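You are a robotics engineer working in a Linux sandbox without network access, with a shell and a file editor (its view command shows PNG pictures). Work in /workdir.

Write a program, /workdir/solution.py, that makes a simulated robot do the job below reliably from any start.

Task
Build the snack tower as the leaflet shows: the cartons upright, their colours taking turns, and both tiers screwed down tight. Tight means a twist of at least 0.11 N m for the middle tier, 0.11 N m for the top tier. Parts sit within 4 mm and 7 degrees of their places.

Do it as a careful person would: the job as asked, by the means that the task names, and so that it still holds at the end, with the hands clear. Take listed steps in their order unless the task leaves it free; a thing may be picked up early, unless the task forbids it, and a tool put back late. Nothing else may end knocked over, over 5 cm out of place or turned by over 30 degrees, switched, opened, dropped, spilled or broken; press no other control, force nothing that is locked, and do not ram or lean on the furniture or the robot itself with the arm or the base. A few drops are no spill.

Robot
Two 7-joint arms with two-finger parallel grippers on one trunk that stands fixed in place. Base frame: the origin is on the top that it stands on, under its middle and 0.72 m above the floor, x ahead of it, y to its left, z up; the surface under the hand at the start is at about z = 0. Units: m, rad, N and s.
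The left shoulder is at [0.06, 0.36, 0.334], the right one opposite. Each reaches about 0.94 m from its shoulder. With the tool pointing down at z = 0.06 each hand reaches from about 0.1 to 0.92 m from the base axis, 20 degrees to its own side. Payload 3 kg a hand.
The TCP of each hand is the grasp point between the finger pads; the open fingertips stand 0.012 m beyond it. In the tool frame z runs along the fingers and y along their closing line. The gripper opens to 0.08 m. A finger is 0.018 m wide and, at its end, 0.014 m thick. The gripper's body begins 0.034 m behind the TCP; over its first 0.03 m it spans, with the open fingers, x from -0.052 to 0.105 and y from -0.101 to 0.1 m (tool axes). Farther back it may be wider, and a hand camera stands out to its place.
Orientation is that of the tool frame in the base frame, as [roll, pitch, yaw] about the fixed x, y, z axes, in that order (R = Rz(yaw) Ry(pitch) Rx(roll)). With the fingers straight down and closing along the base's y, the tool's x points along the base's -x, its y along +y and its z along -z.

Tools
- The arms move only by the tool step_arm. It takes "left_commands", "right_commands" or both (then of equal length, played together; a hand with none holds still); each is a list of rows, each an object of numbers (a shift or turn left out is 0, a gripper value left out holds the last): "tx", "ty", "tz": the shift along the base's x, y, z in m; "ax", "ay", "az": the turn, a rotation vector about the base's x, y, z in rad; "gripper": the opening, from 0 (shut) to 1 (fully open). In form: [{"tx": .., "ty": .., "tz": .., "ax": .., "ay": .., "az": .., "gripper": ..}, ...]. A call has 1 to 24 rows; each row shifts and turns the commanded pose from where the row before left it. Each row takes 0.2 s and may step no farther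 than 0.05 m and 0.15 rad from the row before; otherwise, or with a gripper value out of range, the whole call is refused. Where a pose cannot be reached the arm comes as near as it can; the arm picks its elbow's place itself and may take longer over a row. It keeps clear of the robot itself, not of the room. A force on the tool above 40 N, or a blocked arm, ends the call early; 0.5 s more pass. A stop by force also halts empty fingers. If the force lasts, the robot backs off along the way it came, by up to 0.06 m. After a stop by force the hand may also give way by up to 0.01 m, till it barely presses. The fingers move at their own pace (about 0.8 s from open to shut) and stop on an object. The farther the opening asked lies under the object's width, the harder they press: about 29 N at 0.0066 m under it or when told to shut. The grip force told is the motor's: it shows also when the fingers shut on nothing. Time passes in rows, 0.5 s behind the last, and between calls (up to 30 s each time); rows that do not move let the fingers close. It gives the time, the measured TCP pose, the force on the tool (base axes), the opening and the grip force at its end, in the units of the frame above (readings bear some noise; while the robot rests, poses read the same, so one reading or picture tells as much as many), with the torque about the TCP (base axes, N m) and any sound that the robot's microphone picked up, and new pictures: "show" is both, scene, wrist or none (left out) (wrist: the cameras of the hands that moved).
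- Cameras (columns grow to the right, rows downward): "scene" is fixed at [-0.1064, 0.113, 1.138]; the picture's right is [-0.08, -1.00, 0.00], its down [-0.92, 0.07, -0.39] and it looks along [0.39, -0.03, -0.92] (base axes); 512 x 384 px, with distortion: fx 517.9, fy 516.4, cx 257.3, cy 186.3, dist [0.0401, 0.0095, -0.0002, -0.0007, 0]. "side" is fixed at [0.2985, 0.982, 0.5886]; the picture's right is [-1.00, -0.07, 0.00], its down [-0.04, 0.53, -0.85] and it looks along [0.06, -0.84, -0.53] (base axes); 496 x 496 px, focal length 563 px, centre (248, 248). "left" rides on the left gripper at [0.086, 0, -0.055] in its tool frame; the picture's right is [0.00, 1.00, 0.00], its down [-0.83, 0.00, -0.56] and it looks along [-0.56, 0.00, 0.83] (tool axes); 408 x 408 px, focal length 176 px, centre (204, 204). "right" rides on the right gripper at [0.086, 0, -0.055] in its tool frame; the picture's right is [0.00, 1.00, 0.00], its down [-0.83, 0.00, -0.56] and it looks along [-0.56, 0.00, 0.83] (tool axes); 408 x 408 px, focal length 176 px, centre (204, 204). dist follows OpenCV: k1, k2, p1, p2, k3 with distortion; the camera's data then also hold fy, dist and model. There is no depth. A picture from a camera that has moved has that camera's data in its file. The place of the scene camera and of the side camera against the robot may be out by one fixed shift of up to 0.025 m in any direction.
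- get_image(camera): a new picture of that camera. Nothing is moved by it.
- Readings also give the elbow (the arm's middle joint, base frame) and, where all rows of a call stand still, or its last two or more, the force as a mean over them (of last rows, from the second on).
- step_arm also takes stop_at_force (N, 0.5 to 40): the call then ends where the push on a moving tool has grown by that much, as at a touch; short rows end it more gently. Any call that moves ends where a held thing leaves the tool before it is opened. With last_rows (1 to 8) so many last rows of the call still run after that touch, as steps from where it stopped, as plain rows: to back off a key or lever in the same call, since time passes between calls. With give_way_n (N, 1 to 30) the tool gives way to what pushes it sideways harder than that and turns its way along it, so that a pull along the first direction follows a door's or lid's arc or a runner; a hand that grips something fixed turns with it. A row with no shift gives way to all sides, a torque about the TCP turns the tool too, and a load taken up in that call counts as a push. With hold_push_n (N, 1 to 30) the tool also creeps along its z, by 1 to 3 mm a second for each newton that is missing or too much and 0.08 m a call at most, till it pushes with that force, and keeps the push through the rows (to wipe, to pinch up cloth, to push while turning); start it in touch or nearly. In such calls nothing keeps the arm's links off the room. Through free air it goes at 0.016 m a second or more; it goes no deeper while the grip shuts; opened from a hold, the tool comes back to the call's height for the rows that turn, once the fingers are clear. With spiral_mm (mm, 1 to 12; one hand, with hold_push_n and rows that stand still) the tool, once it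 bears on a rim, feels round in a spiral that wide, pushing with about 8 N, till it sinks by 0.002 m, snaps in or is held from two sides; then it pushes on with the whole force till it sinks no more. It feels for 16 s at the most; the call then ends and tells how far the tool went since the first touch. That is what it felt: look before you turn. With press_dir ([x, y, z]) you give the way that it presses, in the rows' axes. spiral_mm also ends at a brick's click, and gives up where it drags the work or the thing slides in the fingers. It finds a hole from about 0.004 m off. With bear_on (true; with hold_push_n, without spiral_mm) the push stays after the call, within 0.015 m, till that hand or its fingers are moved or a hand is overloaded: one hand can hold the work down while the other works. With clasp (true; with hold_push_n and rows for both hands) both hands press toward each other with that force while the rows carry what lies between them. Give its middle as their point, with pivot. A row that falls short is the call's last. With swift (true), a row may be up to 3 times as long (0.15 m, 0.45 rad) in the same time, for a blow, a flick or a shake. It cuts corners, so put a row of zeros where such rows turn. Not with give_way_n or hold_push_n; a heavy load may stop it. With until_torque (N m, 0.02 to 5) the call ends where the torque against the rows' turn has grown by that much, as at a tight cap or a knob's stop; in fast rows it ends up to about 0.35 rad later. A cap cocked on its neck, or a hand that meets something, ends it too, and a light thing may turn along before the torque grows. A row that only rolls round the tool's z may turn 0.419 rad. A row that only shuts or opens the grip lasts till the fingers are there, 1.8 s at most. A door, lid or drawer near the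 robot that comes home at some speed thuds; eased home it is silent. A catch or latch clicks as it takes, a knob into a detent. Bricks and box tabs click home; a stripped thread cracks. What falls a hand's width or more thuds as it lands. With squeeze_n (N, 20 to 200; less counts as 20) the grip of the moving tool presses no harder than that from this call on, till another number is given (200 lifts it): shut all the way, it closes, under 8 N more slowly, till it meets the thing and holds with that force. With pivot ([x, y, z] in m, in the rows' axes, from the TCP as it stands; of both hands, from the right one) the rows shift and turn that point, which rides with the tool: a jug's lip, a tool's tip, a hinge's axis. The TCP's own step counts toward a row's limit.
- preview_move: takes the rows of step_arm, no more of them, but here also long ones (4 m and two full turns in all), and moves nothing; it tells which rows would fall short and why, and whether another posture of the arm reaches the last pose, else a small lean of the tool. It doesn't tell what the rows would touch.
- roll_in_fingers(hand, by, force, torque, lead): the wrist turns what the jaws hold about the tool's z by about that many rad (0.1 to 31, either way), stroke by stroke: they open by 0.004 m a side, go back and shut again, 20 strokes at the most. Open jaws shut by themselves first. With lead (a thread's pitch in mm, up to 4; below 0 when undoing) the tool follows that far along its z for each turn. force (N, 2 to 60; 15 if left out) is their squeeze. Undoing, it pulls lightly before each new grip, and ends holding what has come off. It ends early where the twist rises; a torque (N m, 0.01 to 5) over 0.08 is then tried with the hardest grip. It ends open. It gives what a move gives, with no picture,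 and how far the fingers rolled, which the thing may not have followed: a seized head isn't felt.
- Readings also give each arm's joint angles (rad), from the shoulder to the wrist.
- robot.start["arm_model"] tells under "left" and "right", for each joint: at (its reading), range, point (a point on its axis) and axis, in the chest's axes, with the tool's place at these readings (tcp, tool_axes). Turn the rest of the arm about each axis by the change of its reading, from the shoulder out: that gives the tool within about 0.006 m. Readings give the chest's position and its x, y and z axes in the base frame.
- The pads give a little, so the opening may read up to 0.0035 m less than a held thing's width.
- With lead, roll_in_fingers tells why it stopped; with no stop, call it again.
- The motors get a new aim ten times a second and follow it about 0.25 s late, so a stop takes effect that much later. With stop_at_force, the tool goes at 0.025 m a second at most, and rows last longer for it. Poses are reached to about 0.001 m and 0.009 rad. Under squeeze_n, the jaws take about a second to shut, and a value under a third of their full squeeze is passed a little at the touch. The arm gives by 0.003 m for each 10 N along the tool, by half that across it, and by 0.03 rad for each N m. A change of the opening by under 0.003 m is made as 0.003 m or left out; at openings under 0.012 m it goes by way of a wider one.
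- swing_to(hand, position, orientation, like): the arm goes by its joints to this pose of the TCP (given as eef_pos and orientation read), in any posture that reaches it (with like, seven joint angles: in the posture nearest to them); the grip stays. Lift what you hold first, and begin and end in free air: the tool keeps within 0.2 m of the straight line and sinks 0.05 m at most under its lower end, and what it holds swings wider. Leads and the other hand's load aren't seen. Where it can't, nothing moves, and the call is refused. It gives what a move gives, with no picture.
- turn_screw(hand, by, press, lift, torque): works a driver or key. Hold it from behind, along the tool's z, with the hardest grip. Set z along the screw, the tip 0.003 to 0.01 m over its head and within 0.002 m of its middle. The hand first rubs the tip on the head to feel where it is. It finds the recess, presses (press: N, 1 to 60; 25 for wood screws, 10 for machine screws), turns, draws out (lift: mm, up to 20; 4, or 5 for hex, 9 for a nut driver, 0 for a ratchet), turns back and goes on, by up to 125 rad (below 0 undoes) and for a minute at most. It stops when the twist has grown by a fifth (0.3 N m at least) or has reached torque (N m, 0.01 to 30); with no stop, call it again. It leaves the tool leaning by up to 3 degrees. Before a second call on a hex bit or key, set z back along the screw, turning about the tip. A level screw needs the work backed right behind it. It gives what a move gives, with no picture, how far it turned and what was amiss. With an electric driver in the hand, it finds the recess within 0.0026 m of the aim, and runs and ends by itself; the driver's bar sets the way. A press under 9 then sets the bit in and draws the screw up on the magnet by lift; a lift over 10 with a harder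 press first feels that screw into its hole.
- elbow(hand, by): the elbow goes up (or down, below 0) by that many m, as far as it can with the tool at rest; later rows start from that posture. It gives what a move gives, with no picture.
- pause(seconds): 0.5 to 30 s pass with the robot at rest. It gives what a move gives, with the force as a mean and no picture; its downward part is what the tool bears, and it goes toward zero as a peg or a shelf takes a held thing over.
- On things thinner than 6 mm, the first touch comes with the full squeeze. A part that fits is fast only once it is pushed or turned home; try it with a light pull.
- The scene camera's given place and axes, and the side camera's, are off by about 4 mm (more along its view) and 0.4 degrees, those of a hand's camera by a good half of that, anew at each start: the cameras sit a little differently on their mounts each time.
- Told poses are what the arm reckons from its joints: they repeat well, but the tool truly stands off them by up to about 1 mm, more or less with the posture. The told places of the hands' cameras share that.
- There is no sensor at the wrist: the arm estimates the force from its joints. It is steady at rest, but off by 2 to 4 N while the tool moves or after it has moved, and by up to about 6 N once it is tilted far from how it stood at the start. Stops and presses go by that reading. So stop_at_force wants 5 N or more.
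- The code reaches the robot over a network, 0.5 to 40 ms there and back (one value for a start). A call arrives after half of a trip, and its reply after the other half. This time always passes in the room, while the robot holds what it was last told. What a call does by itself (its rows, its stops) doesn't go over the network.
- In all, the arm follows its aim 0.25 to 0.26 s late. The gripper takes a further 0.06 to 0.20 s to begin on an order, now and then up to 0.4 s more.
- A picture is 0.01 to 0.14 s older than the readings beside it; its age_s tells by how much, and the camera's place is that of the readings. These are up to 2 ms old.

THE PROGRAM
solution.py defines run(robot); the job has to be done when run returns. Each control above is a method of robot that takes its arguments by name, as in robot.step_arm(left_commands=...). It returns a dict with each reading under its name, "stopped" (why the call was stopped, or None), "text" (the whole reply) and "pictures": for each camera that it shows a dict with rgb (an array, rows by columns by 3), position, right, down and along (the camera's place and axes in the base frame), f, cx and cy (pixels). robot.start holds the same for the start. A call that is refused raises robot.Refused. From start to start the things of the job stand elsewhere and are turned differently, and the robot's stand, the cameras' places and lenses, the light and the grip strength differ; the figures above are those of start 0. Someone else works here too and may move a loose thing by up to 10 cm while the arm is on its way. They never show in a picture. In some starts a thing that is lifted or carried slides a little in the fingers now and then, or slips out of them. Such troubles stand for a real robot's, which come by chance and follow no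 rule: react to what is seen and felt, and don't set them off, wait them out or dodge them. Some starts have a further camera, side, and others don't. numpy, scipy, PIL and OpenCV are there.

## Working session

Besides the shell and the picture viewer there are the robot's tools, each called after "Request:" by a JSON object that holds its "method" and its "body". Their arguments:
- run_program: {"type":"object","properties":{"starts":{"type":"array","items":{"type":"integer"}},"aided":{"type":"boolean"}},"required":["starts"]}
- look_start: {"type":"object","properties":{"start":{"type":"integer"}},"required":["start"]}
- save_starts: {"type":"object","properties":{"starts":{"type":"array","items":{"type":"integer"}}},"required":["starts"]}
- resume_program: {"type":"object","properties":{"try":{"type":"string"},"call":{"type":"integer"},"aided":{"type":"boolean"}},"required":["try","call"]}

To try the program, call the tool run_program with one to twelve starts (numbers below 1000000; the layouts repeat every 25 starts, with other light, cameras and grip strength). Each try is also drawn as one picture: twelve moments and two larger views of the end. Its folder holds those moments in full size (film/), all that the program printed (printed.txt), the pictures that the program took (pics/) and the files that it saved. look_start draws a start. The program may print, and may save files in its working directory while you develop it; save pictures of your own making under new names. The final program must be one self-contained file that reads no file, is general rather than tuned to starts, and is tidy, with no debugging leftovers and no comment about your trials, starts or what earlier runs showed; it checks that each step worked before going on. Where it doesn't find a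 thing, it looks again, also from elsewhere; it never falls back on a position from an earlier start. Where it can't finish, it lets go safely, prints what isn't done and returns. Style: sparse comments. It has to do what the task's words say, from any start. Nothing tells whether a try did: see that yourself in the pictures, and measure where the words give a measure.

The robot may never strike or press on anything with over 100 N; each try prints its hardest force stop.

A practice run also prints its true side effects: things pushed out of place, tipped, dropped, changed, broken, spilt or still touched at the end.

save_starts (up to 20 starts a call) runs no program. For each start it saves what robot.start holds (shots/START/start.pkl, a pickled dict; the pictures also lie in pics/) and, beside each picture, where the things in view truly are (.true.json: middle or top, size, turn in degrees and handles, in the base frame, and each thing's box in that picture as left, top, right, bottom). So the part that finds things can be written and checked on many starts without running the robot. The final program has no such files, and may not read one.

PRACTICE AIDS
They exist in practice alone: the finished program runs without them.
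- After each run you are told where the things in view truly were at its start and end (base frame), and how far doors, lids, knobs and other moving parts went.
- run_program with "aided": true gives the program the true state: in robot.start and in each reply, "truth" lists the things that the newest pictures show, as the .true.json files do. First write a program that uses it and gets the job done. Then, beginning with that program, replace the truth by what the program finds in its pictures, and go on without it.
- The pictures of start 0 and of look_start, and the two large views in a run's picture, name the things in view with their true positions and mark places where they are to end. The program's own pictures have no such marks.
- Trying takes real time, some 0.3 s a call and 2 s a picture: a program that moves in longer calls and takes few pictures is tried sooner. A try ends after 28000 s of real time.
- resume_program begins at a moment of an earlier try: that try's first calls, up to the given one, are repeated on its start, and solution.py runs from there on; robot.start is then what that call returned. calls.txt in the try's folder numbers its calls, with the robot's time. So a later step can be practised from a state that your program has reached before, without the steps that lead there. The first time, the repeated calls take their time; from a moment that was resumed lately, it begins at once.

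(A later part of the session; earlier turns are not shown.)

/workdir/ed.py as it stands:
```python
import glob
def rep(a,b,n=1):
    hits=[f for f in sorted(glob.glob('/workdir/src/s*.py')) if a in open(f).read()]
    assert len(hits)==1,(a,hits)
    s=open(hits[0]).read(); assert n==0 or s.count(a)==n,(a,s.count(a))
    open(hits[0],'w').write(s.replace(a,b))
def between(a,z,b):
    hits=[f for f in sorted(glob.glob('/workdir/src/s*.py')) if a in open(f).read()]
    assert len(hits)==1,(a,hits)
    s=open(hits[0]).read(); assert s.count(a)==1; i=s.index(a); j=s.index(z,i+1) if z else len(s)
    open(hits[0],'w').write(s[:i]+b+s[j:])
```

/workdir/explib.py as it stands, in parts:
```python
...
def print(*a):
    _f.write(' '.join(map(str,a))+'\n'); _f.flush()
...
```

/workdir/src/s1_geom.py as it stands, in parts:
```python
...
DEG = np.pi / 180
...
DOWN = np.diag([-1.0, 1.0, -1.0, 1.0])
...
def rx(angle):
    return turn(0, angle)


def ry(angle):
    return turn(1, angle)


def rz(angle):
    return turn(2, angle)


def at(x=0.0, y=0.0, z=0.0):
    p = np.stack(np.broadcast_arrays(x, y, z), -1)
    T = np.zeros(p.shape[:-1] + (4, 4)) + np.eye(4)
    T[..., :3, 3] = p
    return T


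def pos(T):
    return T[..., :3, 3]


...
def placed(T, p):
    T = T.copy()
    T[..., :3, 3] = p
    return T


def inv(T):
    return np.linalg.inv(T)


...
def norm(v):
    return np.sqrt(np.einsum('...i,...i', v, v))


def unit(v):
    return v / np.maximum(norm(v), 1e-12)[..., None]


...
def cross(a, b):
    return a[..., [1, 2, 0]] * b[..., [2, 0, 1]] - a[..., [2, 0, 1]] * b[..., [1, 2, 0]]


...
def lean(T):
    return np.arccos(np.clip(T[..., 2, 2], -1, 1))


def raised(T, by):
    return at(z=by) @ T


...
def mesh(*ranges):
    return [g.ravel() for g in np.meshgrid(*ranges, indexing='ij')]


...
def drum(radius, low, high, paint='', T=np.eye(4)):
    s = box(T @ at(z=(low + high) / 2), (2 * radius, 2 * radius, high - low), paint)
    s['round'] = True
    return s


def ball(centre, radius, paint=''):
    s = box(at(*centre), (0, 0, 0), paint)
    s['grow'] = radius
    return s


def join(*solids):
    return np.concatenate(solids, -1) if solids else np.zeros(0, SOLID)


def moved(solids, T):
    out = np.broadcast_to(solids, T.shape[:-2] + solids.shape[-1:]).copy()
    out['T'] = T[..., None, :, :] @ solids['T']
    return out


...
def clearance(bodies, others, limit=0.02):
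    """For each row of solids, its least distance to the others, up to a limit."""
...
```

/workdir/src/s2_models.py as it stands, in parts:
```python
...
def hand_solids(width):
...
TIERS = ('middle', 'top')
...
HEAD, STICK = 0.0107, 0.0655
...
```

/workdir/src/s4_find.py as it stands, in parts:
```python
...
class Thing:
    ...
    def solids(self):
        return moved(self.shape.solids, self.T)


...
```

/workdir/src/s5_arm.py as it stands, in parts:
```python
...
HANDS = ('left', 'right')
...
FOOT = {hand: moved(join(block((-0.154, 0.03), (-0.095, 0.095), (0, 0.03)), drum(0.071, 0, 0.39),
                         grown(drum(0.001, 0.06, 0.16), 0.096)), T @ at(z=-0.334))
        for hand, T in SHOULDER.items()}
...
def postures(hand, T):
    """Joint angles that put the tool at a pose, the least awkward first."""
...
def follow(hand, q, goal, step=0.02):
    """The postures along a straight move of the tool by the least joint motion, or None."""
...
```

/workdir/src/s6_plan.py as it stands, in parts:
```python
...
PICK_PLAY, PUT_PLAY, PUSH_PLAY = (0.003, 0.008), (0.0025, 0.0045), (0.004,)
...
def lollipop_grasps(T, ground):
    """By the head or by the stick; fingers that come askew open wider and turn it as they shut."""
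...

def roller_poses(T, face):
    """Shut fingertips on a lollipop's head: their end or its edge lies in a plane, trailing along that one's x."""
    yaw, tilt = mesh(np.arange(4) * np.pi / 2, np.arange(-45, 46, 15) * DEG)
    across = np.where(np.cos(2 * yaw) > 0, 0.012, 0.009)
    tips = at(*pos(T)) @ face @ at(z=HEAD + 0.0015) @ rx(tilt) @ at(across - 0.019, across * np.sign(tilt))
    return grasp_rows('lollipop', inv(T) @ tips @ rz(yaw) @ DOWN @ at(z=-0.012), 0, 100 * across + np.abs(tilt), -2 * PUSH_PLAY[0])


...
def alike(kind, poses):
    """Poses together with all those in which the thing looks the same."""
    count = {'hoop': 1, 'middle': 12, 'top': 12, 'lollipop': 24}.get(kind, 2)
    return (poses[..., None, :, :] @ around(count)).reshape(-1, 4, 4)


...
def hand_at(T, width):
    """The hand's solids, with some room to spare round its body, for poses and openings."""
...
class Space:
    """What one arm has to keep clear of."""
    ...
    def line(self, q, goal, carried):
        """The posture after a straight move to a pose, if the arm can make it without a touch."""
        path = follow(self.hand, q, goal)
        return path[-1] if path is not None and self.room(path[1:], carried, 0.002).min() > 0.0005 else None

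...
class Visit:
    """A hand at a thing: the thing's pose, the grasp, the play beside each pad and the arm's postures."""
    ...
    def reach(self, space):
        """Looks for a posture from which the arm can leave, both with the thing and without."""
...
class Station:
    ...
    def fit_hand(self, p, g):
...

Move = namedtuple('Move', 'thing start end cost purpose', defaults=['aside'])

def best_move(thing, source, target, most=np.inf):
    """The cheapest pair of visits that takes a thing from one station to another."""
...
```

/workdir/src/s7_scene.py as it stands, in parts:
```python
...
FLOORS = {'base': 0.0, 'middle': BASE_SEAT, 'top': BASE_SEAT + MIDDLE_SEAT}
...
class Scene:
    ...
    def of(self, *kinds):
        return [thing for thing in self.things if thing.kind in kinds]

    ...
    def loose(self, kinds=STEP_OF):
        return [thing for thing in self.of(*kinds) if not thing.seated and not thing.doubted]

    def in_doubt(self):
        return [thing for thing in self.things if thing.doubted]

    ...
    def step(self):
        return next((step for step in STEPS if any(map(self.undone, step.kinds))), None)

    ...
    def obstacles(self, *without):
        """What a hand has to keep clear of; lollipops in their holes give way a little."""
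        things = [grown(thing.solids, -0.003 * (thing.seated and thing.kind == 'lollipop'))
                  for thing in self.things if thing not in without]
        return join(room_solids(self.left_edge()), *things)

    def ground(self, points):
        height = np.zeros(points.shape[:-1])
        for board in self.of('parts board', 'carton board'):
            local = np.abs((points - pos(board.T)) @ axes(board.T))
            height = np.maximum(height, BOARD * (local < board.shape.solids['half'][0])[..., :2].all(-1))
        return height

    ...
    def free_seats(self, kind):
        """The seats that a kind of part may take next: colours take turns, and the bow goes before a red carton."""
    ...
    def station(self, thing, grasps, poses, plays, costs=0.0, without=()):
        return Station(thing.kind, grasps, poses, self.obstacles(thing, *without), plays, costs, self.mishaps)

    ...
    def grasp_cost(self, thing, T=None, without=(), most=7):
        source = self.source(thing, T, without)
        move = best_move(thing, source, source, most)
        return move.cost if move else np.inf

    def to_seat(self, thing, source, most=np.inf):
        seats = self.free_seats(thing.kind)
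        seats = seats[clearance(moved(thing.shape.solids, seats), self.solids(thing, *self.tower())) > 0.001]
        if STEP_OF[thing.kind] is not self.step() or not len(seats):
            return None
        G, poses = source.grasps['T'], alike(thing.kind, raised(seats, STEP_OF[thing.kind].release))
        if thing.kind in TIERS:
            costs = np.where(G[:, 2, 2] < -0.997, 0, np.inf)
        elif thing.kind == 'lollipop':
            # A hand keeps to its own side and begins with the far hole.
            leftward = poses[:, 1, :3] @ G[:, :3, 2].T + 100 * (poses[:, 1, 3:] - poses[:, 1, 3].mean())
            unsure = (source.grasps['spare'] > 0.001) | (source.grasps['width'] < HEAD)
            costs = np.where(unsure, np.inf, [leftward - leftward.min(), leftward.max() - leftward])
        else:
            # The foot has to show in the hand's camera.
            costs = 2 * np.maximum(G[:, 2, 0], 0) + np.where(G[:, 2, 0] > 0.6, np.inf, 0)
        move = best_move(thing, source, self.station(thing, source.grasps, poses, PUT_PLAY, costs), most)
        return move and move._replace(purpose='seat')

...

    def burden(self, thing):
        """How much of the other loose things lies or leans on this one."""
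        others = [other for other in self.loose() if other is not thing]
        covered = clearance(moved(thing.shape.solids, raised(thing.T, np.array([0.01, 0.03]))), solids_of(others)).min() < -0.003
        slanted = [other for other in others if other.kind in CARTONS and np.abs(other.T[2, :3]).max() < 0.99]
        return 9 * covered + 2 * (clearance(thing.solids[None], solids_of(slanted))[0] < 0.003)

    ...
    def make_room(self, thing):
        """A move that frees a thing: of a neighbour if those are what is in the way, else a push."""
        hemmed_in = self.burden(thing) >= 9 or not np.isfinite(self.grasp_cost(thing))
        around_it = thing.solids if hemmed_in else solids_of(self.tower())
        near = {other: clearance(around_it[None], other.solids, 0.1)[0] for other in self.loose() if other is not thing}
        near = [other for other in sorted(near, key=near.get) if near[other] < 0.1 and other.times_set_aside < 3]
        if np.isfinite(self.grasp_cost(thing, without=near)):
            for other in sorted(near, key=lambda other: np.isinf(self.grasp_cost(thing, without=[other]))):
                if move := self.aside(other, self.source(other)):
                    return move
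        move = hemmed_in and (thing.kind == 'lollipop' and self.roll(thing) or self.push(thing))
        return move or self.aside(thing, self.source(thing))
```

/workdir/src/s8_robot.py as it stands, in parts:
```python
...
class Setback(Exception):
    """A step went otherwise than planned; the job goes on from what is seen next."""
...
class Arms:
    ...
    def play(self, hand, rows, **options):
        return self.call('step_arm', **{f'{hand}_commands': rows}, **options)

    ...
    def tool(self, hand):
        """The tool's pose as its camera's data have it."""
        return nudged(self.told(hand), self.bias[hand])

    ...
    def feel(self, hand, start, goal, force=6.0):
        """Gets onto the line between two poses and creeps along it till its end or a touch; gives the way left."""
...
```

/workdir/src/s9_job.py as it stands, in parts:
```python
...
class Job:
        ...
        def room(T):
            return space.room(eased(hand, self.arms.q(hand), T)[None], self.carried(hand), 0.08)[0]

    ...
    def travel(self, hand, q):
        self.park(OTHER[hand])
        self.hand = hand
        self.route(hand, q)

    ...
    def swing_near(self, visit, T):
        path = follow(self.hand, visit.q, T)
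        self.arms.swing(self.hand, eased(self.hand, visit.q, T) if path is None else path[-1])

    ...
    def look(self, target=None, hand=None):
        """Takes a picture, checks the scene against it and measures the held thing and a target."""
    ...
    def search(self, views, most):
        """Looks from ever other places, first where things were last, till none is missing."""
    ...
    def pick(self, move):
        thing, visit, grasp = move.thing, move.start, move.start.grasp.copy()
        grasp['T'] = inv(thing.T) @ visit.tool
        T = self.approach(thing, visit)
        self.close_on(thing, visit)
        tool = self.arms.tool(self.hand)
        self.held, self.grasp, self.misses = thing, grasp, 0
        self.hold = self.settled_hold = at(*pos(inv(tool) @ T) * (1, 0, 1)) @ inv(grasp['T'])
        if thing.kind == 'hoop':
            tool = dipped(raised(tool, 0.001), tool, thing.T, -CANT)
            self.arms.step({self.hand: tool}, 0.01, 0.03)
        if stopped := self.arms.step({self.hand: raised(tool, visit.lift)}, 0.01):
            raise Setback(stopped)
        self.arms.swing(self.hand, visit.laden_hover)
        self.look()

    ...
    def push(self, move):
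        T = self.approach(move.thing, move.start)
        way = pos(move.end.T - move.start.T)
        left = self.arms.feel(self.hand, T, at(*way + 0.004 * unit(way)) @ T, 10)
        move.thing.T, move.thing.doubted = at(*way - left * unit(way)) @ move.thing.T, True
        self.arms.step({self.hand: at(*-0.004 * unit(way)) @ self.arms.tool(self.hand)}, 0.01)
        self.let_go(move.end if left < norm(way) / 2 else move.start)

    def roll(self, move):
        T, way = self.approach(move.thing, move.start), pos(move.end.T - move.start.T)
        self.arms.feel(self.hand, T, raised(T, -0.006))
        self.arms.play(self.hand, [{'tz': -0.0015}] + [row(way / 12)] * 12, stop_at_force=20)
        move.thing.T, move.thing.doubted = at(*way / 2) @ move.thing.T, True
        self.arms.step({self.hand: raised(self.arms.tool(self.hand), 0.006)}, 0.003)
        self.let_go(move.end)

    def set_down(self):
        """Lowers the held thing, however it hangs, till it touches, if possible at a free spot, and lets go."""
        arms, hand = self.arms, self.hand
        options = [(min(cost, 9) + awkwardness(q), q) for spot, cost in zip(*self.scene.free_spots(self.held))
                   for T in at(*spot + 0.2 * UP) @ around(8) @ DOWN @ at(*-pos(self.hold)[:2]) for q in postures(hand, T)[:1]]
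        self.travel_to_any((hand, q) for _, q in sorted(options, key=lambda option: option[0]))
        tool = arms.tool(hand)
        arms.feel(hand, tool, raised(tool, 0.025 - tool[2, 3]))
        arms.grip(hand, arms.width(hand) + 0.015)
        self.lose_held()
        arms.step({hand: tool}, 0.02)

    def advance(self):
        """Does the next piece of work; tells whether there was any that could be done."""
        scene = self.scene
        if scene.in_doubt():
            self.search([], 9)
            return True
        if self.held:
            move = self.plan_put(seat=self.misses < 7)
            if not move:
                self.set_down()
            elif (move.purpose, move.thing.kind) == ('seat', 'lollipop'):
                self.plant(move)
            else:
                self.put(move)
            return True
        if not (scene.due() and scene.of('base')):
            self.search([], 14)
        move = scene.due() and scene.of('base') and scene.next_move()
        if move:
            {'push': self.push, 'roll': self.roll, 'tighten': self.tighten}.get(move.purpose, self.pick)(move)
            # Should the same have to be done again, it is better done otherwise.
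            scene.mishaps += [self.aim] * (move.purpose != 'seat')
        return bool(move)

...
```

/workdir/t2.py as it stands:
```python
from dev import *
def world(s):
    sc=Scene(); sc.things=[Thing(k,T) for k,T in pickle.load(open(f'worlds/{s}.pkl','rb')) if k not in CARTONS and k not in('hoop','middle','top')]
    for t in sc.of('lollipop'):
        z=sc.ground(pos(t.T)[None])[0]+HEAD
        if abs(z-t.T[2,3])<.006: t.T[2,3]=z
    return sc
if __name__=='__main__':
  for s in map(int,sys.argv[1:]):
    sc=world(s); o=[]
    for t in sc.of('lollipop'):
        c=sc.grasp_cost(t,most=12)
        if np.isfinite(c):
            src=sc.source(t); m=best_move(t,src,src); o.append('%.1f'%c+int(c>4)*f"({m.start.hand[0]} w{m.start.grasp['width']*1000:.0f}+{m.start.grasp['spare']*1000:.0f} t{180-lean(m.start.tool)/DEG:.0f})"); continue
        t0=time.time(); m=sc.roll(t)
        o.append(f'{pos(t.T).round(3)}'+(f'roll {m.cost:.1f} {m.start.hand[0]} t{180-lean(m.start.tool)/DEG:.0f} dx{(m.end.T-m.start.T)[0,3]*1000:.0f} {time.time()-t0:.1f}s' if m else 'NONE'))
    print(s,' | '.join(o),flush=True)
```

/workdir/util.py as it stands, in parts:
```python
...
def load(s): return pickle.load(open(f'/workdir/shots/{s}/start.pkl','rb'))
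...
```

View /workdir/v/a.png

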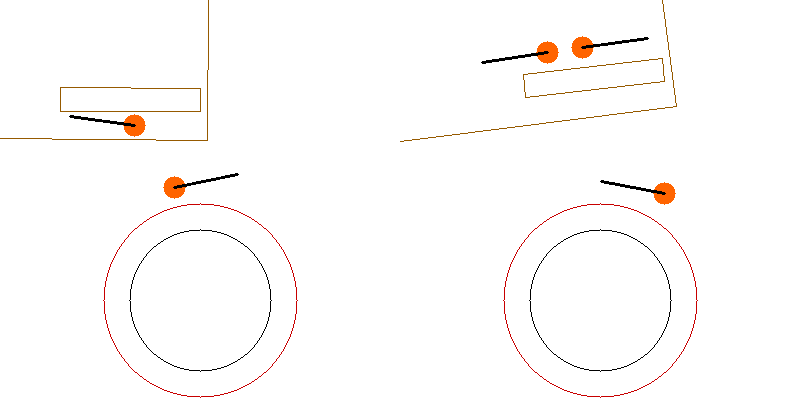

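```bash
cd /workdir && export OMP_NUM_THREADS=1 && cat > t.py <<'E'
from t2 import *
from collections import Counter
def why(v,space):
    T, fingers = v.tool, hand_at(np.eye(4), v.opening)
    o = postures(v.hand, T)[:30]
    if not len(o): return 'ik'
    o = o[space.room(o, fingers[6:], 0.003) > 0.001]
    if not len(o): return 'room'
    if v.reach(space): return 'OK'
    q=o[0]
    if space.line(q, T @ v.back, fingers) is None: return 'back'+('K' if follow(v.hand,q,T@v.back) is None else 'C')
    if space.line(q, raised(T, v.lift), fingers) is None: return 'lift'+('K' if follow(v.hand,q,raised(T,v.lift)) is None else 'C')
    return 'hover'
def table(sc,t,G,play,name):
    st=sc.station(t,G,t.T[None],play); st.fit_hand(np.zeros(len(G),int),np.arange(len(G)))
    for h in (0,1):
        C=Counter()
        for g in np.flatnonzero(np.isfinite(st.cost[h,0])):
            v=Visit(HANDS[h],t.kind,t.T,G[g],st.play[0,g]); C[(round(180-lean(v.tool)/DEG,-1),why(v,st.spaces[h]))]+=1
        print(name,HANDS[h],len(G),sorted(C.items()))
if __name__=='__main__':
  for s in (15,21):
    sc=world(s); t=min(sc.of('lollipop'),key=lambda t:t.T[0,3])
    table(sc,t,lollipop_grasps(t.T,sc.ground),PICK_PLAY,f'{s} grasp')
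    for sense in (1,-1):
        way=rz(np.arctan2(t.T[1, 2], t.T[0, 2]) + sense * 96 * DEG)
        if way[0,0]>0: table(sc,t,np.concatenate([roller_poses(t.T,way@ry(sl*DEG)) for sl in (15,25,30,35,40,45,52,58)]),PUSH_PLAY,f'{s} roll')
E
python t.py; cp t.py why.py
```

```text
15 grasp left 1934 []
15 grasp right 1934 []
15 roll left 224 []
15 roll right 224 []
21 grasp left 1942 []
21 grasp right 1942 []
21 roll left 224 []
21 roll right 224 [((np.float64(50.0), 'OK'), 1), ((np.float64(50.0), 'backC'), 1)]
```

```bash
cd /workdir && ls runs/024_start*/; cat runs/024_start*/printed.txt | head -60 | cut -c1-200; grep -c preview runs/024_start*/calls.txt; ls runs/024_start*/*.py 2>/dev/null; cat mkexp.py
```

```text
calls.txt
end.pkl
film
film.png
out.txt
pics
printed.txt
probe.pkl
solution.py
190
runs/024_start6/solution.py
import glob,sys
s=''.join(open(f).read() for f in sorted(glob.glob('/workdir/src/s[0-9]*.py')))+open('/workdir/hooks.py').read()+'_LIMIT = 3000\n'+sys.stdin.read()
open('/workdir/solution.py','w').write(s); compile(s,'solution.py','exec')
```

```bash
cd /workdir && sed -n '/^_LIMIT/,$p' runs/024_start6/solution.py; python - <<'E'
import pickle
d=pickle.load(open('/workdir/runs/024_start6/probe.pkl','rb'))
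for x in d: print(str(x)[:100].replace('\n',' '))
E
```

```text
_LIMIT = 3000
def _run(robot):
    a=Job(robot).arms; out=[]
    a.swing('left',PARKED)
    rng=np.random.default_rng(1)
    for hand in ('right','left'):
        a.swing(hand,postures(hand,at(.38,-.3 if hand=='right' else -.15,.2)@ry(.3)@rz(0 if hand=='right' else -.5)@DOWN)[0]); a.grip(hand,0)
        n=0
        for _ in range(5000):
            if n>=(130 if hand=='right' else 60): break
            az=rng.uniform(-1,1) if hand=='right' else rng.uniform(.2,1.4); yaw=rng.uniform(-1.7,1.7)+np.pi*(rng.random()<.5); tilt=rng.uniform(0,1.2); z=rng.choice([.02,.02,.02,.05,.1,.16])
            def pose(D): return at(.06,-.36,z)@rz(az)@at(D)@ry(tilt)@rz(yaw)@DOWN
            q=follow(hand,a.q(hand),pose(.26))
            if q is None or follow(hand,q[-1],pose(.13)) is None: continue
            rows=[row(offset(pose(.26),a.tool(hand)))]+[row(offset(pose(.251),pose(.26)))]*23
            try: r=robot.preview_move(**{hand+'_commands':rows})
            except robot.Refused as e: r={'text':'REF '+str(e)}
            out.append((hand,az,yaw,tilt,z,q[-1],r['text'])); n+=1
        _pickle.dump(out,open('probe.pkl','wb'))
        a.swing(hand,PARKED)
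('right', 0.023643249400513433, 4.673169221097973, 1.1383793365646926, np.float64(0.02), array([ 0.1
('right', 0.24697951107500082, 0.9407225887638131, 1.100757245749083, np.float64(0.02), array([ 0.22
('right', -0.6173521478855994, -1.4227211009640568, 1.033540195413202, np.float64(0.16), array([-0.2
('right', 0.15339943250590404, 1.603745917107166, 0.9493607378073663, np.float64(0.02), array([ 0.20
('right', 0.5185370010791599, 0.329758283780772, 0.8275561865364971, np.float64(0.02), array([ 0.364
('right', -0.5362002430757231, 4.301767828743909, 1.169631375458747, np.float64(0.02), array([-0.159
('right', 0.8818683753238035, -1.0159091175361408, 0.909967034404582, np.float64(0.02), array([ 0.51
('right', -0.39298214680097865, 4.83828065349118, 1.0188534262311264, np.float64(0.02), array([-0.10
('right', 0.9083026737332849, 1.0082567755926635, 1.0140277098820156, np.float64(0.02), array([ 0.56
('right', -0.7356423167616086, 2.7564766023741223, 1.0493294417309678, np.float64(0.02), array([-0.1
('right', -0.9358373027636926, 1.0452374555404014, 1.09836992233837, np.float64(0.05), array([-0.344
('right', -0.8401149887837622, -0.7759305535702097, 0.9665383411570244, np.float64(0.02), array([-0.
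('right', 0.6661895376170672, -1.5243086069940537, 0.9752995721001314, np.float64(0.02), array([ 0.3
('right', -0.8165705257321911, -0.9860135829601365, 0.87170956707336, np.float64(0.02), array([-0.33
('right', -0.666833646948362, 4.554416426899833, 0.9086475917023458, np.float64(0.02), array([-0.251
('right', 0.605771788087134, 1.3199807804092305, 1.084675672304995, np.float64(0.05), array([ 0.4120
('right', -0.8047324010702546, 2.7213733506745896, 1.0700224847602995, np.float64(0.16), array([ 0.1
('right', -0.470175793281739, 1.5091124823312714, 0.9368690216801134, np.float64(0.02), array([-0.09
('right', 0.7652793891795318, -0.9945760619036611, 0.9333810061652394, np.float64(0.02), array([ 0.4
('right', 0.8592164581879729, 4.41142558295047, 0.9501600955747073, np.float64(0.16), array([ 0.3159
('right', -0.8319904644464506, 2.5046023985492107, 0.8953210762783688, np.float64(0.05), array([-0.1
('right', -0.8256235180224962, 2.7010957997645892, 0.8604256407832768, np.float64(0.02), array([-0.1
('right', -0.35975555960262406, 0.6582932069129355, 1.065279394469366, np.float64(0.1), array([-0.04
('right', -0.18416251492722702, 3.090285015464504, 1.0460428770222299, np.float64(0.1), array([ 0.19
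('right', 0.932042575125249, 4.815714448251039, 0.9918105226942189, np.float64(0.16), array([ 0.4074
('right', 0.9620404729256413, 0.7889893184866852, 1.0736647798343102, np.float64(0.02), array([ 0.59
('right', -0.2315110274341865, 2.246114232971217, 0.9242506993166721, np.float64(0.02), array([ 0.04
('right', 0.29946575152647914, -0.44692143472132617, 1.0870199836379586, np.float64(0.02), array([ 0
('right', -0.9247696687258606, -1.3516995413077337, 1.0272099655333933, np.float64(0.05), array([-0.
('right', -0.6008473296891954, -0.7291773817082756, 1.0036866657248917, np.float64(0.02), array([-0.
('right', 0.8657407322419473, -1.148469803431602, 0.93101890539807, np.float64(0.1), array([ 0.44033
('right', -0.13860842642745408, -0.7521386345957929, 1.1351845890127568, np.float64(0.02), array([ 0
('right', -0.6639255147863845, -1.4449621025549075, 1.0420598157174616, np.float64(0.02), array([-0.
('right', 0.41129787476199775, -1.0700905612673477, 0.9610814051788747, np.float64(0.02), array([ 0.
('right', 0.5044298623105956, -1.2176990934683458, 0.982866570286442, np.float64(0.05), array([ 0.30
('right', -0.6127611172405938, 1.4056107307083272, 0.8539734674078746, np.float64(0.05), array([-0.1
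('right', -0.9805767300637112, -0.5882174715703823, 0.9496124260197075, np.float64(0.16), array([-0.
('right', 0.5413695979661419, -1.3294491227359198, 0.8094849031397898, np.float64(0.02), array([ 0.3
('right', -0.9889485369348086, 0.039152610745852856, 0.9102404875477749, np.float64(0.02), array([-0
('right', 0.03755824226580895, 2.300056556238215, 0.8897634319543696, np.float64(0.02), array([ 0.16
('right', 0.6426031290907472, 1.1136948713246995, 1.152777312021497, np.float64(0.16), array([ 0.462
('right', -0.36764118389668043, 1.6460477246936527, 1.1064295187472006, np.float64(0.02), array([-0.
('right', 0.5729705689664286, 1.6280035273148092, 0.9901022485111062, np.float64(0.02), array([ 0.39
('right', 0.9741889516247404, 0.3233008141917695, 1.188142301947621, np.float64(0.16), array([ 0.591
('right', -0.49304063472288884, -0.9268934732190578, 1.0853162006648107, np.float64(0.16), array([-0
('right', 0.13096758418345522, 4.628851994350764, 1.0387961542441748, np.float64(0.02), array([ 0.14
('right', 0.9249462204860888, 0.14391010504610113, 0.8457389238210046, np.float64(0.02), array([ 0.5
('right', 0.4308022490072039, -0.03063489410658815, 1.1290341004946882, np.float64(0.02), array([ 0.
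('right', -0.024242473880435655, -0.0563784098412794, 0.9030056394481226, np.float64(0.02), array([ 
('right', -0.26134607380849006, 1.1119455818847122, 0.9894831986443786, np.float64(0.02), array([-0.
('right', 0.7096657354285454, 1.3086743948089892, 0.8836896509791164, np.float64(0.02), array([ 0.46
('right', 0.9059995586226977, 0.6266328872916216, 1.199749372323707, np.float64(0.05), array([ 0.558
('right', 0.2070532648083825, 1.807642419181903, 0.8353534091685897, np.float64(0.02), array([ 0.239
('right', 0.6519668553540374, 0.46171180462889994, 0.9487568715550223, np.float64(0.02), array([ 0.4
('right', -0.5323353753625317, 4.515358159322991, 1.176461653422721, np.float64(0.1), array([-0.1928
('right', -0.7054846361203324, -1.474732989509901, 1.1087833673868288, np.float64(0.02), array([-0.2
('right', 0.21269280773768062, 1.2784844065095238, 1.1871533170713788, np.float64(0.05), array([ 2.1
('right', 0.5726122263241715, 0.14355881067687415, 0.9925312313991198, np.float64(0.1), array([ 0.38
('right', -0.9468959524775162, 1.9563056361564333, 1.0394897958214653, np.float64(0.05), array([-0.2
('right', -0.3405235639945219, 0.07184610497750965, 0.826676189699742, np.float64(0.02), array([-0.0
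('right', -0.2874788932642862, 0.8475965245164085, 1.0588976790736708, np.float64(0.02), array([-0.0
('right', -0.3904657098901203, -1.5784454579702716, 0.9031675240625219, np.float64(0.02), array([-0.
('right', -0.2855788283347771, 2.1712201492922283, 0.8825756908290808, np.float64(0.02), array([ 0.0
('right', 0.9223512534461462, 0.6371204958829482, 1.0444403295536053, np.float64(0.02), array([ 0.57
('right', -0.9955077109202533, 0.6334213525984806, 1.0303891451627192, np.float64(0.02), array([-0.4
('right', -0.19248772119599966, 3.1858841876367228, 0.8816037497366868, np.float64(0.02), array([ 0.
('right', 0.12907857241900578, -1.5973107812933518, 0.8663932944920797, np.float64(0.02), array([ 1.
('right', 0.5416641927456816, -0.2577255434611585, 1.0540385940196975, np.float64(0.16), array([ 0.3
('right', 0.31645300350736427, 1.9398775692578234, 1.0246229971599219, np.float64(0.05), array([ 0.2
('right', 0.9292745844342485, 2.2764236428611606, 0.8936770743609858, np.float64(0.05), array([ 0.57
('right', -0.10695891360259324, 0.5018634575846856, 1.0102931740679637, np.float64(0.1), array([ 0.0
('right', 0.1364394266650748, 1.3893310141035171, 0.9253867475316214, np.float64(0.1), array([ 0.241
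('right', -0.2647740466088584, -0.19476715283861656, 1.0894894990069253, np.float64(0.02), array([-0
('right', 0.1736230910506742, 1.4716362227024813, 1.0192591252060579, np.float64(0.02), array([ 0.20
('right', 0.96493739118432, -0.6459666700705244, 1.1119231623924968, np.float64(0.05), array([ 0.568
('right', 0.6450039515007753, 0.6160238946316652, 0.81771651531805, np.float64(0.02), array([ 0.4333
('right', -0.10342195695969258, 4.260065532880205, 1.0419988808194953, np.float64(0.02), array([ 0.0
('right', -0.5686940146731001, -0.07394068382833763, 1.0625145364285116, np.float64(0.02), array([-0
('right', 0.024267595406233244, 2.2206580079313962, 1.058458096957929, np.float64(0.16), array([ 0.2
('right', -0.562717241098343, 4.558994590294624, 1.0516342155635574, np.float64(0.05), array([-0.198
('right', 0.4248972607673942, 2.538654466028336, 1.1450858114446303, np.float64(0.02), array([ 0.286
('right', -0.8485056786941756, -1.5024973515843645, 0.9306042158405534, np.float64(0.1), array([-0.3
('right', -0.34152739971626445, 4.636186797213127, 0.9401358407047932, np.float64(0.16), array([-0.1
('right', 0.3536603710739603, 1.8781340630293129, 1.0695986000374105, np.float64(0.16), array([ 3.69
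('right', -0.34910599273508347, 3.3418754731826406, 0.8130289135843274, np.float64(0.02), array([ 0.
('right', 0.83698287608582, 2.01610812733232, 1.1465714879920663, np.float64(0.02), array([ 0.490963
('right', -0.8031233061475438, -0.2526855126425045, 1.1956481802558936, np.float64(0.1), array([-0.3
('right', 0.3419182975994499, 0.5895482543876576, 1.1301068775766094, np.float64(0.02), array([ 0.27
('right', -0.28452742451121216, 2.9230063399912294, 0.8732801289789487, np.float64(0.05), array([ 0.
('right', -0.9067506552216229, -0.049027735248764026, 1.1423971332888143, np.float64(0.05), array([-
('right', -0.7231090023290769, 1.1227282516075416, 1.1592402345819188, np.float64(0.16), array([-0.1
('right', 0.13718660755414636, -0.3744993841939537, 0.8394616975880042, np.float64(0.02), array([ 0.
('right', -0.21236365281984182, -1.148796602436804, 1.133049462770565, np.float64(0.02), array([-0.0
('right', -0.2185298089743939, -1.4539410167429083, 1.1465466972086502, np.float64(0.02), array([-0.
('right', -0.517542589129032, 0.6674836958471573, 0.9752901565587133, np.float64(0.1), array([-0.107
('right', 0.20475248604536755, -1.4012572142280248, 0.9424079018706276, np.float64(0.02), array([ 0.
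('right', -0.8216374726531153, 1.6006027381180716, 0.8071747887633269, np.float64(0.02), array([-0.2
('right', -0.5170929564071216, 0.16838456967475124, 1.0458912671457896, np.float64(0.16), array([-0.
('right', -0.7356461681010071, 2.478848172458263, 0.9270341469223315, np.float64(0.02), array([-0.13
('right', -0.22687810744945613, -0.4246983449845647, 0.8545402906327442, np.float64(0.02), array([-0
('right', -0.5235337261987456, -0.26827489566221185, 1.1028495943158503, np.float64(0.02), array([-0
('right', -0.958706290411425, -0.1363462009576697, 0.9028118131865016, np.float64(0.02), array([-0.4
('right', 0.6435245417034114, 0.8546249238111894, 1.1060029641027151, np.float64(0.16), array([ 0.45
('right', 0.38345154874080856, -0.5008923303826047, 1.1047859639137931, np.float64(0.05), array([ 0.
('right', -0.24211948618410228, -1.2380998979635054, 0.8890587531388107, np.float64(0.02), array([-0
('right', -0.9392840707168362, 1.6177362715996133, 1.1248644576876734, np.float64(0.16), array([-0.1
('right', 0.9844699464273181, 0.7341991822193996, 0.9831715081082, np.float64(0.05), array([ 0.60376
('right', 0.8860125453805141, 4.735942707031509, 0.8500150444403907, np.float64(0.02), array([ 0.478
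('right', -0.6742516233141402, 0.8088870691091492, 0.9256730385749712, np.float64(0.02), array([-0.2
('right', 0.7907590399961999, 1.785473199025798, 1.031064765331353, np.float64(0.1), array([ 0.52930
('right', -0.4921321917582444, 2.614620975177578, 0.8341238308121507, np.float64(0.02), array([-0.01
('right', -0.29544691564697767, 2.235887190084343, 0.839069929050067, np.float64(0.02), array([ 0.03
('right', 0.03202895344843526, 1.529929967389988, 0.9478902313193619, np.float64(0.16), array([ 0.23
('right', -0.7297272534271928, 3.160111143057181, 0.8023271404417112, np.float64(0.02), array([-0.00
('right', -0.028439029361623902, 1.3459897953879298, 0.9452801495666562, np.float64(0.02), array([ 0
('right', -0.511729993711354, 4.560508699743842, 1.0033316369892333, np.float64(0.05), array([-0.179
('right', -0.45277525755570736, 0.22692138940362305, 1.0363566032791114, np.float64(0.02), array([-0
('right', -0.23681887589076034, -0.7752767905019795, 1.0562558295956372, np.float64(0.02), array([-0
('right', -0.04442961256510425, 1.5946202850551434, 1.0771607081699037, np.float64(0.02), array([ 0.
('right', -0.23730686882687402, 4.3388252253460475, 1.0050198416810066, np.float64(0.02), array([-0.
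('right', -0.2873957242414391, -1.2032329424032484, 0.8613743265014446, np.float64(0.05), array([-0.
('right', -0.6937900995506181, 1.3609445353755782, 0.8827139812434933, np.float64(0.02), array([-0.1
('right', -0.38789586439885704, 1.5280991694690793, 1.1762541966820543, np.float64(0.02), array([-0.
('right', -0.6019262370272704, 1.5107124569332704, 0.9847999937681868, np.float64(0.02), array([-0.1
('right', -0.3492553700755898, 1.8922835005509078, 0.9208042594409059, np.float64(0.02), array([-0.0
('right', -0.6573097836155779, -1.447915871328898, 1.1190348079525276, np.float64(0.16), array([-0.2
('right', -0.3917451925233051, 1.2425001615898672, 1.13055602499173, np.float64(0.1), array([-0.0343
('right', 0.8341550609029609, 1.01334730919639, 0.9994214968954742, np.float64(0.02), array([ 0.5234
('right', 0.8890595613525478, 0.9451813317477289, 0.9705193187292771, np.float64(0.02), array([ 0.55
('right', 0.9767599757430969, 0.17773406952281978, 0.8903029881185767, np.float64(0.05), array([ 0.5
('left', 0.4485428168422573, -0.4494974357947046, 1.0379169013613367, np.float64(0.02), array([0.584
('left', 0.43234930091068163, 3.153928991172274, 0.7521107744957375, np.float64(0.02), array([ 3.569
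('left', 0.6404127085335972, -1.5601632785072792, 1.1708168521958948, np.float64(0.02), array([ 0.29
('left', 1.0319524083119944, -0.7913079456810069, 0.15391912152399015, np.float64(0.02), array([1.14
('left', 1.3632527605140872, -1.4508090699309508, 0.10052131371053993, np.float64(0.02), array([1.36
('left', 0.39048815672310333, 0.42401208551233105, 0.740203122928728, np.float64(0.02), array([0.818
('left', 0.42397032663656875, 0.5396616179675242, 0.8871776316784128, np.float64(0.1), array([0.7563
('left', 0.5540989173761709, -0.0999846314481323, 0.5495163184482403, np.float64(0.1), array([0.8006
('left', 1.325407808235072, 4.79311262734459, 0.053740505490533774, np.float64(0.02), array([ 1.3324
('left', 1.344218660656991, 1.539670536390677, 0.44948565901295523, np.float64(0.05), array([ 1.4210
('left', 0.2998641150371796, -0.12951269566639234, 0.8671494111268147, np.float64(0.1), array([0.733
('left', 1.1440571167531906, -1.3168968378508892, 0.5419955398332138, np.float64(0.05), array([ 0.29
('left', 0.724022470426599, 3.442734506194938, 0.6176742796521419, np.float64(0.02), array([ 0.31465
('left', 1.0591011561560728, -1.1634118072423463, 1.0723028206342615, np.float64(0.02), array([ 0.23
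('left', 0.9215049492949388, 0.6017373767995944, 1.0551670067877428, np.float64(0.05), array([0.5506
('left', 0.506358857881959, 2.2088846354839493, 0.5332875361039127, np.float64(0.02), array([ 0.2978
('left', 0.7997727178430982, 2.0354100558740447, 0.5953230544252605, np.float64(0.02), array([ 0.163
('left', 0.5659077048328909, -0.8601512840248677, 0.21134477156683767, np.float64(0.02), array([0.94
('left', 0.23665450523880846, 1.0136035883277061, 0.8439454705934202, np.float64(0.05), array([0.886
('left', 0.2079875840615126, 0.5603247531442934, 0.6172983034762168, np.float64(0.02), array([0.9382
('left', 1.184501785433179, 4.74091055233338, 0.5105183046151506, np.float64(0.02), array([ 0.410144
('left', 0.593258692732749, 3.2361551837341382, 0.27789541945687257, np.float64(0.16), array([ 0.521
('left', 0.9429408741064764, 3.5512783098254195, 0.5499484973513475, np.float64(0.02), array([ 0.360
('left', 0.7097932839028056, 3.6769811606354947, 0.629500099070255, np.float64(0.16), array([ 0.3493
('left', 0.42872066629467914, 2.2263046538834868, 0.050087366983970136, np.float64(0.02), array([ 0.
('left', 0.2880029897873252, 3.895394329228626, 0.36406397745324903, np.float64(0.02), array([ 0.690
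('left', 1.3254243015473888, 4.388098984939144, 0.44970603615382426, np.float64(0.02), array([ 0.675
('left', 0.45152867956011933, 4.578701199849258, 0.4793797709726527, np.float64(0.02), array([ 0.656
('left', 0.7918046420111644, -0.33928676978155425, 0.9511317988582478, np.float64(0.1), array([0.506
('left', 1.3796776357792577, -1.5375191449415948, 0.11672043938924039, np.float64(0.02), array([1.37
('left', 0.8651299023253864, -0.27573275319430435, 0.5766073934305352, np.float64(0.02), array([0.64
('left', 0.6274461888832534, 0.10216599731677523, 0.9920519675604045, np.float64(0.16), array([0.603
('left', 0.32427901656317687, -1.2076127074745293, 0.11705544174779407, np.float64(0.02), array([ 0.
('left', 0.6905357874019984, -0.7185515649032264, 0.8548009880342707, np.float64(0.02), array([0.492
('left', 0.9144906044804955, 0.19108020784550828, 0.6015321146004453, np.float64(0.05), array([0.720
('left', 0.45691476379352036, -1.3280034257908455, 0.966023782939812, np.float64(0.02), array([ 0.49
('left', 0.23752353511352126, 3.3441042857541277, 0.1581200543182674, np.float64(0.02), array([ 0.74
('left', 0.3379860397827794, -1.528040782583508, 1.069841415031585, np.float64(0.05), array([ 0.5264
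('left', 1.190283670289649, 2.3288382755153876, 0.03334246547362731, np.float64(0.02), array([ 0.850
('left', 1.2600307314720718, 1.9058042888304594, 0.019053827546126945, np.float64(0.02), array([ 0.8
('left', 0.34333714407408833, 0.23149417397900596, 0.8593903922679673, np.float64(0.02), array([0.76
('left', 1.3814082724279813, 4.105022640089835, 0.2235802749520397, np.float64(0.16), array([0.92498
('left', 1.1835039798658962, 3.793396020000187, 0.10772432991202292, np.float64(0.1), array([ 0.9091
('left', 1.195575376555418, 1.5729263987889652, 1.1746794352977812, np.float64(0.16), array([0.70016
('left', 0.8505724995017179, 1.8230164172223582, 0.13832040679567442, np.float64(0.1), array([ 0.441
('left', 1.317627729664902, 4.441157866733057, 0.15339831380072608, np.float64(0.05), array([ 1.2098
('left', 1.2055546000617507, 1.1030365573972694, 1.149645611669985, np.float64(0.16), array([0.67459
('left', 0.5017707963937506, 4.229964601597765, 0.7623510262541601, np.float64(0.1), array([ 0.43556
('left', 0.7432482507409828, 0.37763470836510993, 1.1009184436023252, np.float64(0.02), array([0.537
('left', 1.3494006721624416, 4.027448249580183, 0.4644593597807594, np.float64(0.16), array([ 0.8073
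('left', 1.2419062234149052, 1.5176690581539585, 1.122343836639733, np.float64(0.1), array([0.671970
('left', 1.3131406904745153, 4.447685904215025, 0.3864206906308275, np.float64(0.02), array([ 0.8195
('left', 0.502685236668302, 3.856662535939715, 1.0104391117941722, np.float64(0.02), array([ 0.31265
('left', 1.0107862024654266, -1.214029389114165, 0.21891572331063655, np.float64(0.1), array([0.9414
('left', 0.6292164941935632, -0.8750034014082204, 0.1409952864303027, np.float64(0.02), array([1.008
('left', 0.2409159839233452, 0.5298308963283651, 0.6428861609389224, np.float64(0.02), array([0.9155
('left', 0.24182785984354316, -0.5009075158261709, 0.19376102791557903, np.float64(0.1), array([0.98
('left', 0.6051869460720283, -1.5470126490238951, 0.3479702994353269, np.float64(0.05), array([ 0.72
('left', 0.41755247007973273, 3.676848096436311, 0.3894057825358147, np.float64(0.02), array([ 0.601
('left', 0.5542783860092263, 0.4628234204833499, 0.83708665875215, np.float64(0.16), array([0.733043
```

```bash
cd /workdir && export OMP_NUM_THREADS=1 && cat > t.py <<'E'
from dev import *
import re
d=pickle.load(open('runs/024_start6/probe.pkl','rb'))
print(d[166][-1][:420])
for hand,az,yaw,tilt,z,q,text in d:
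    if abs(yaw-np.pi)>.8 or tilt>.7: continue
    m=re.search(r'[Rr]ows? (\d+)',text); k=int(m.group(1)) if m else 25; D=.26-.009*(k-1)
    T=at(.06,-.36,z)@rz(az)@at(D)@ry(tilt)@rz(yaw)@DOWN; H=moved(hand_solids(0),T); ax=moved(drum(.001,0,.4),at(.06,-.36,0))
    print(hand[0],f'az{az:.1f} yaw{yaw:.1f} tilt{tilt/DEG:.0f} z{z} D{D:.3f}',[round(1000*float(clearance(H[i:i+1][None],ax,.3)[0])) for i in (0,6,7,9,10)], 'itself' in text)
E
python t.py
```

```text
left hand would fall short: row 14, 15, 16, 17, 18, 19, 20, 21, 22, 23, 24 (row 14: the arm would meet the robot's body; short by 0.007 m and 0.0 rad; no clear posture reaches the last pose from here)
l az0.7 yaw3.4 tilt35 z0.02 D0.116 [101, 113, 97, 153, 126] False
l az0.6 yaw3.2 tilt16 z0.16 D0.125 [112, 113, 85, 129, 101] False
l az0.9 yaw3.6 tilt32 z0.02 D0.125 [111, 115, 101, 148, 128] False
l az0.7 yaw3.7 tilt36 z0.16 D0.107 [93, 96, 90, 133, 119] False
l az0.3 yaw3.9 tilt21 z0.02 D0.143 [132, 95, 113, 116, 127] False
l az0.2 yaw3.3 tilt9 z0.02 D0.143 [131, 124, 95, 131, 107] False
l az1.2 yaw3.8 tilt6 z0.1 D0.143 [134, 95, 96, 97, 102] False
l az0.4 yaw3.7 tilt22 z0.02 D0.125 [112, 100, 92, 122, 112] False
```

```bash
cd /workdir && export OMP_NUM_THREADS=1 && cat > t.py <<'E'
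from why import *
for s in (15,21):
    sc=world(s); t=min(sc.of('lollipop'),key=lambda t:t.T[0,3])
    for sense in (1,-1):
      for dev in (-40,-20,0,20,40):
        way=rz(np.arctan2(t.T[1, 2], t.T[0, 2]) + sense * (96+dev) * DEG)
        if way[0,0]>0: table(sc,t,np.concatenate([roller_poses(t.T,way@ry(sl*DEG)) for sl in np.arange(15,62,2)]),PUSH_PLAY,f'{s} roll {dev}')
E
python t.py | sed 's/np.float64//g'
```

```text
15 roll -40 left 672 []
15 roll -40 right 672 []
15 roll -20 left 672 []
15 roll -20 right 672 []
15 roll 0 left 672 []
15 roll 0 right 672 []
15 roll 20 left 672 []
15 roll 20 right 672 []
15 roll 40 left 660 []
15 roll 40 right 660 []
21 roll -40 left 672 []
21 roll -40 right 672 [(((30.0), 'ik'), 3), (((40.0), 'ik'), 4)]
21 roll -20 left 672 [(((40.0), 'OK'), 2)]
21 roll -20 right 672 [(((30.0), 'ik'), 7), (((40.0), 'ik'), 5), (((50.0), 'hover'), 2), (((60.0), 'hover'), 3)]
21 roll 0 left 672 []
21 roll 0 right 672 [(((30.0), 'ik'), 1), (((50.0), 'OK'), 2), (((50.0), 'backC'), 3), (((60.0), 'backC'), 2)]
21 roll 20 left 668 []
21 roll 20 right 668 [(((50.0), 'OK'), 3), (((50.0), 'backC'), 4), (((50.0), 'room'), 1), (((60.0), 'backC'), 1), (((60.0), 'hover'), 1)]
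21 roll 40 left 658 []
21 roll 40 right 658 [(((30.0), 'ik'), 2), (((40.0), 'ik'), 1), (((50.0), 'OK'), 6), (((50.0), 'liftK'), 1), (((50.0), 'room'), 1), (((60.0), 'OK'), 1), (((60.0), 'room'), 2)]
```

```bash
cd /workdir && export OMP_NUM_THREADS=1 && python - <<'E'
from ed import *
rep("""    def burden(self, thing):""","""    def way_out(self, lollipop):
        \"\"\"A frame on the ground under a lollipop's stick, its x across the stick and toward the freer side.\"\"\"
        T, spot = lollipop.T, pos(lollipop.T @ at(z=-0.032))
        ways = at(*spot[:2], self.ground(spot)) @ rz(np.arctan2(T[1, 2], T[0, 2]) + np.array([100, -100]) * DEG)
        return ways[clearance(moved(ball((0.05, 0, 0.05), 0), ways), join(self.obstacles(lollipop), *FOOT.values()), 0.1).argmax()]

    def rake(self, lollipop):
        \"\"\"A move that sets another lollipop's stick behind this one's, where the fingers can't get.\"\"\"
        over, beside = mesh(np.arange(0, 46, 15) * DEG, np.arange(-30, 31, 15) * DEG)
        poses = alike('lollipop', self.way_out(lollipop) @ at(-0.008 - 0.01 * over, 0, 0.002) @ ry(over) @ rx(beside) @ at(z=STICK))
        moves = []
        for other in [other for other in self.of('lollipop') if other is not lollipop]:
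            source = self.source(other)
            blocked_poses = clearance(moved(other.shape.solids, raised(poses, 0.002)), self.solids(other)) < 0.001
            costs = np.where(blocked_poses[:, None] | unsure(source.grasps), np.inf, lean(poses)[:, None] + 2 * other.seated)
            moves.append(best_move(other, source, self.station(other, source.grasps, poses, PUT_PLAY, costs)))
        move = min(filter(None, moves), key=lambda move: move.cost, default=None)
        return move and move._replace(purpose='rake', stroke=0.055 * self.way_out(lollipop)[:3, 0])

    def burden(self, thing):""")
rep("""            unsure = (source.grasps['spare'] > 0.001) | (source.grasps['width'] < HEAD)
            costs = np.where(unsure, np.inf,""","""            costs = np.where(unsure(source.grasps), np.inf,""")
rep("""def roller_poses(T, face):""","""def unsure(grasps):
    \"\"\"Which grasps of a lollipop leave it open where the stick points.\"\"\"
    return (grasps['spare'] > 0.001) | (grasps['width'] < HEAD)


def roller_poses(T, face):""")
rep("""Move = namedtuple('Move', 'thing start end cost purpose', defaults=['aside'])""","""Move = namedtuple('Move', 'thing start end cost purpose stroke', defaults=['aside', None])""")
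rep("""        move = hemmed_in and (thing.kind == 'lollipop' and self.roll(thing) or self.push(thing))""","""        move = hemmed_in and (thing.kind == 'lollipop' and (self.roll(thing) or self.rake(thing)) or self.push(thing))""")
rep("""        self.held, self.grasp, self.misses = thing, grasp, 0
""","""        self.held, self.grasp, self.misses, thing.seated = thing, grasp, 0, False
""")
rep("""    def set_down(self):""","""    def rake(self, move):
        arms, hand, visit = self.arms, move.end.hand, move.end
        self.pick(move)
        self.travel(hand, visit.laden_hover)
        self.look()
        if self.scene.in_doubt():
            raise Setback('things are not where they were')
        T, stroke = visit.T @ inv(self.hold), at(*move.stroke)
        self.swing_near(visit, raised(T, visit.lift))
        arms.feel(hand, raised(T, visit.lift), T)
        arms.feel(hand, T, stroke @ T)
        arms.step({hand: raised(arms.tool(hand), visit.lift)}, 0.01)
        for thing in self.scene.loose():
            thing.doubted = thing is not self.held and norm(pos(thing.T - visit.T)) < 0.15

    def set_down(self):""")
rep("""{'push': self.push, 'roll': self.roll, 'tighten': self.tighten}""","""{'push': self.push, 'roll': self.roll, 'rake': self.rake, 'tighten': self.tighten}""")
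E
cat > t.py <<'E'
from why import *
for s in (15,21):
  for seated in (0,1):
    sc=world(s); t=min(sc.of('lollipop'),key=lambda t:t.T[0,3])
    if seated:
        b=sc.of('base')[0]
        for k in TIERS: th=Thing(k,raised(b.T,FLOORS[k])); th.seated=True; sc.things.append(th)
        for o in sc.of('lollipop'):
            if o is not t: o.T=sc.free_seats('lollipop')[0]; o.seated=True
    t0=time.time(); m=sc.rake(t)
    if m:
        sp=Space(m.end.hand,sc.obstacles(t,m.thing))
        print(s,seated,m.end.hand,f'{m.cost:.1f} tilt {180-lean(m.start.tool)/DEG:.0f}/{180-lean(m.end.tool)/DEG:.0f} lean {lean(m.end.T)/DEG:.0f}',m.stroke,m.end.q.round(1),sp.line(m.end.q,at(*m.stroke)@m.end.tool,hand_at(np.eye(4),.022)) is not None,f'{time.time()-t0:.1f}s')
        for ang,sh in ((55,0),(40,.01),(20,.025),(0,.045),(-30,.04)):
            sg=-np.sign(cross(t.T[:3,2],m.stroke)[2]); T=at(*pos(t.T)+unit(m.stroke)*sh)@rz(sg*ang*DEG)@placed(t.T,0); print('  ',ang,sh,sc.grasp_cost(t,T,most=12),end='')
        print()
    else: print(s,seated,None)
E
python t.py
```

```text
15 0 right 1.6 tilt 10/72 lean 0 [0.055  0.0016 0.    ] [ 0.   0.4 -0.   2.7 -0.   1.3 -0. ] True 0.5s
   55 0 4.322243057272704   40 0.01 4.499883542111135   20 0.025 3.109604741203073   0 0.045 2.776636625964021   -30 0.04 4.773349413065426
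15 1 left 3.2 tilt 0/33 lean 33 [0.055  0.0016 0.    ] [ 1.   0.9  0.4  1.6  0.5  0.7 -2.4] True 1.6s
   55 0 4.322243057272704   40 0.01 4.499883542111135   20 0.025 3.109604741203073   0 0.045 2.776636625964021   -30 0.04 4.773349413065426
21 0 None
21 1 left 3.2 tilt 0/33 lean 33 [ 0.055  -0.0014  0.    ] [ 1.1  1.   0.3  1.4  0.5  0.8 -2.7] True 1.5s
   55 0 4.69818289009074   40 0.01 4.663152974738918   20 0.025 4.487579509757806   0 0.045 4.796737620350804   -30 0.04 inf
```

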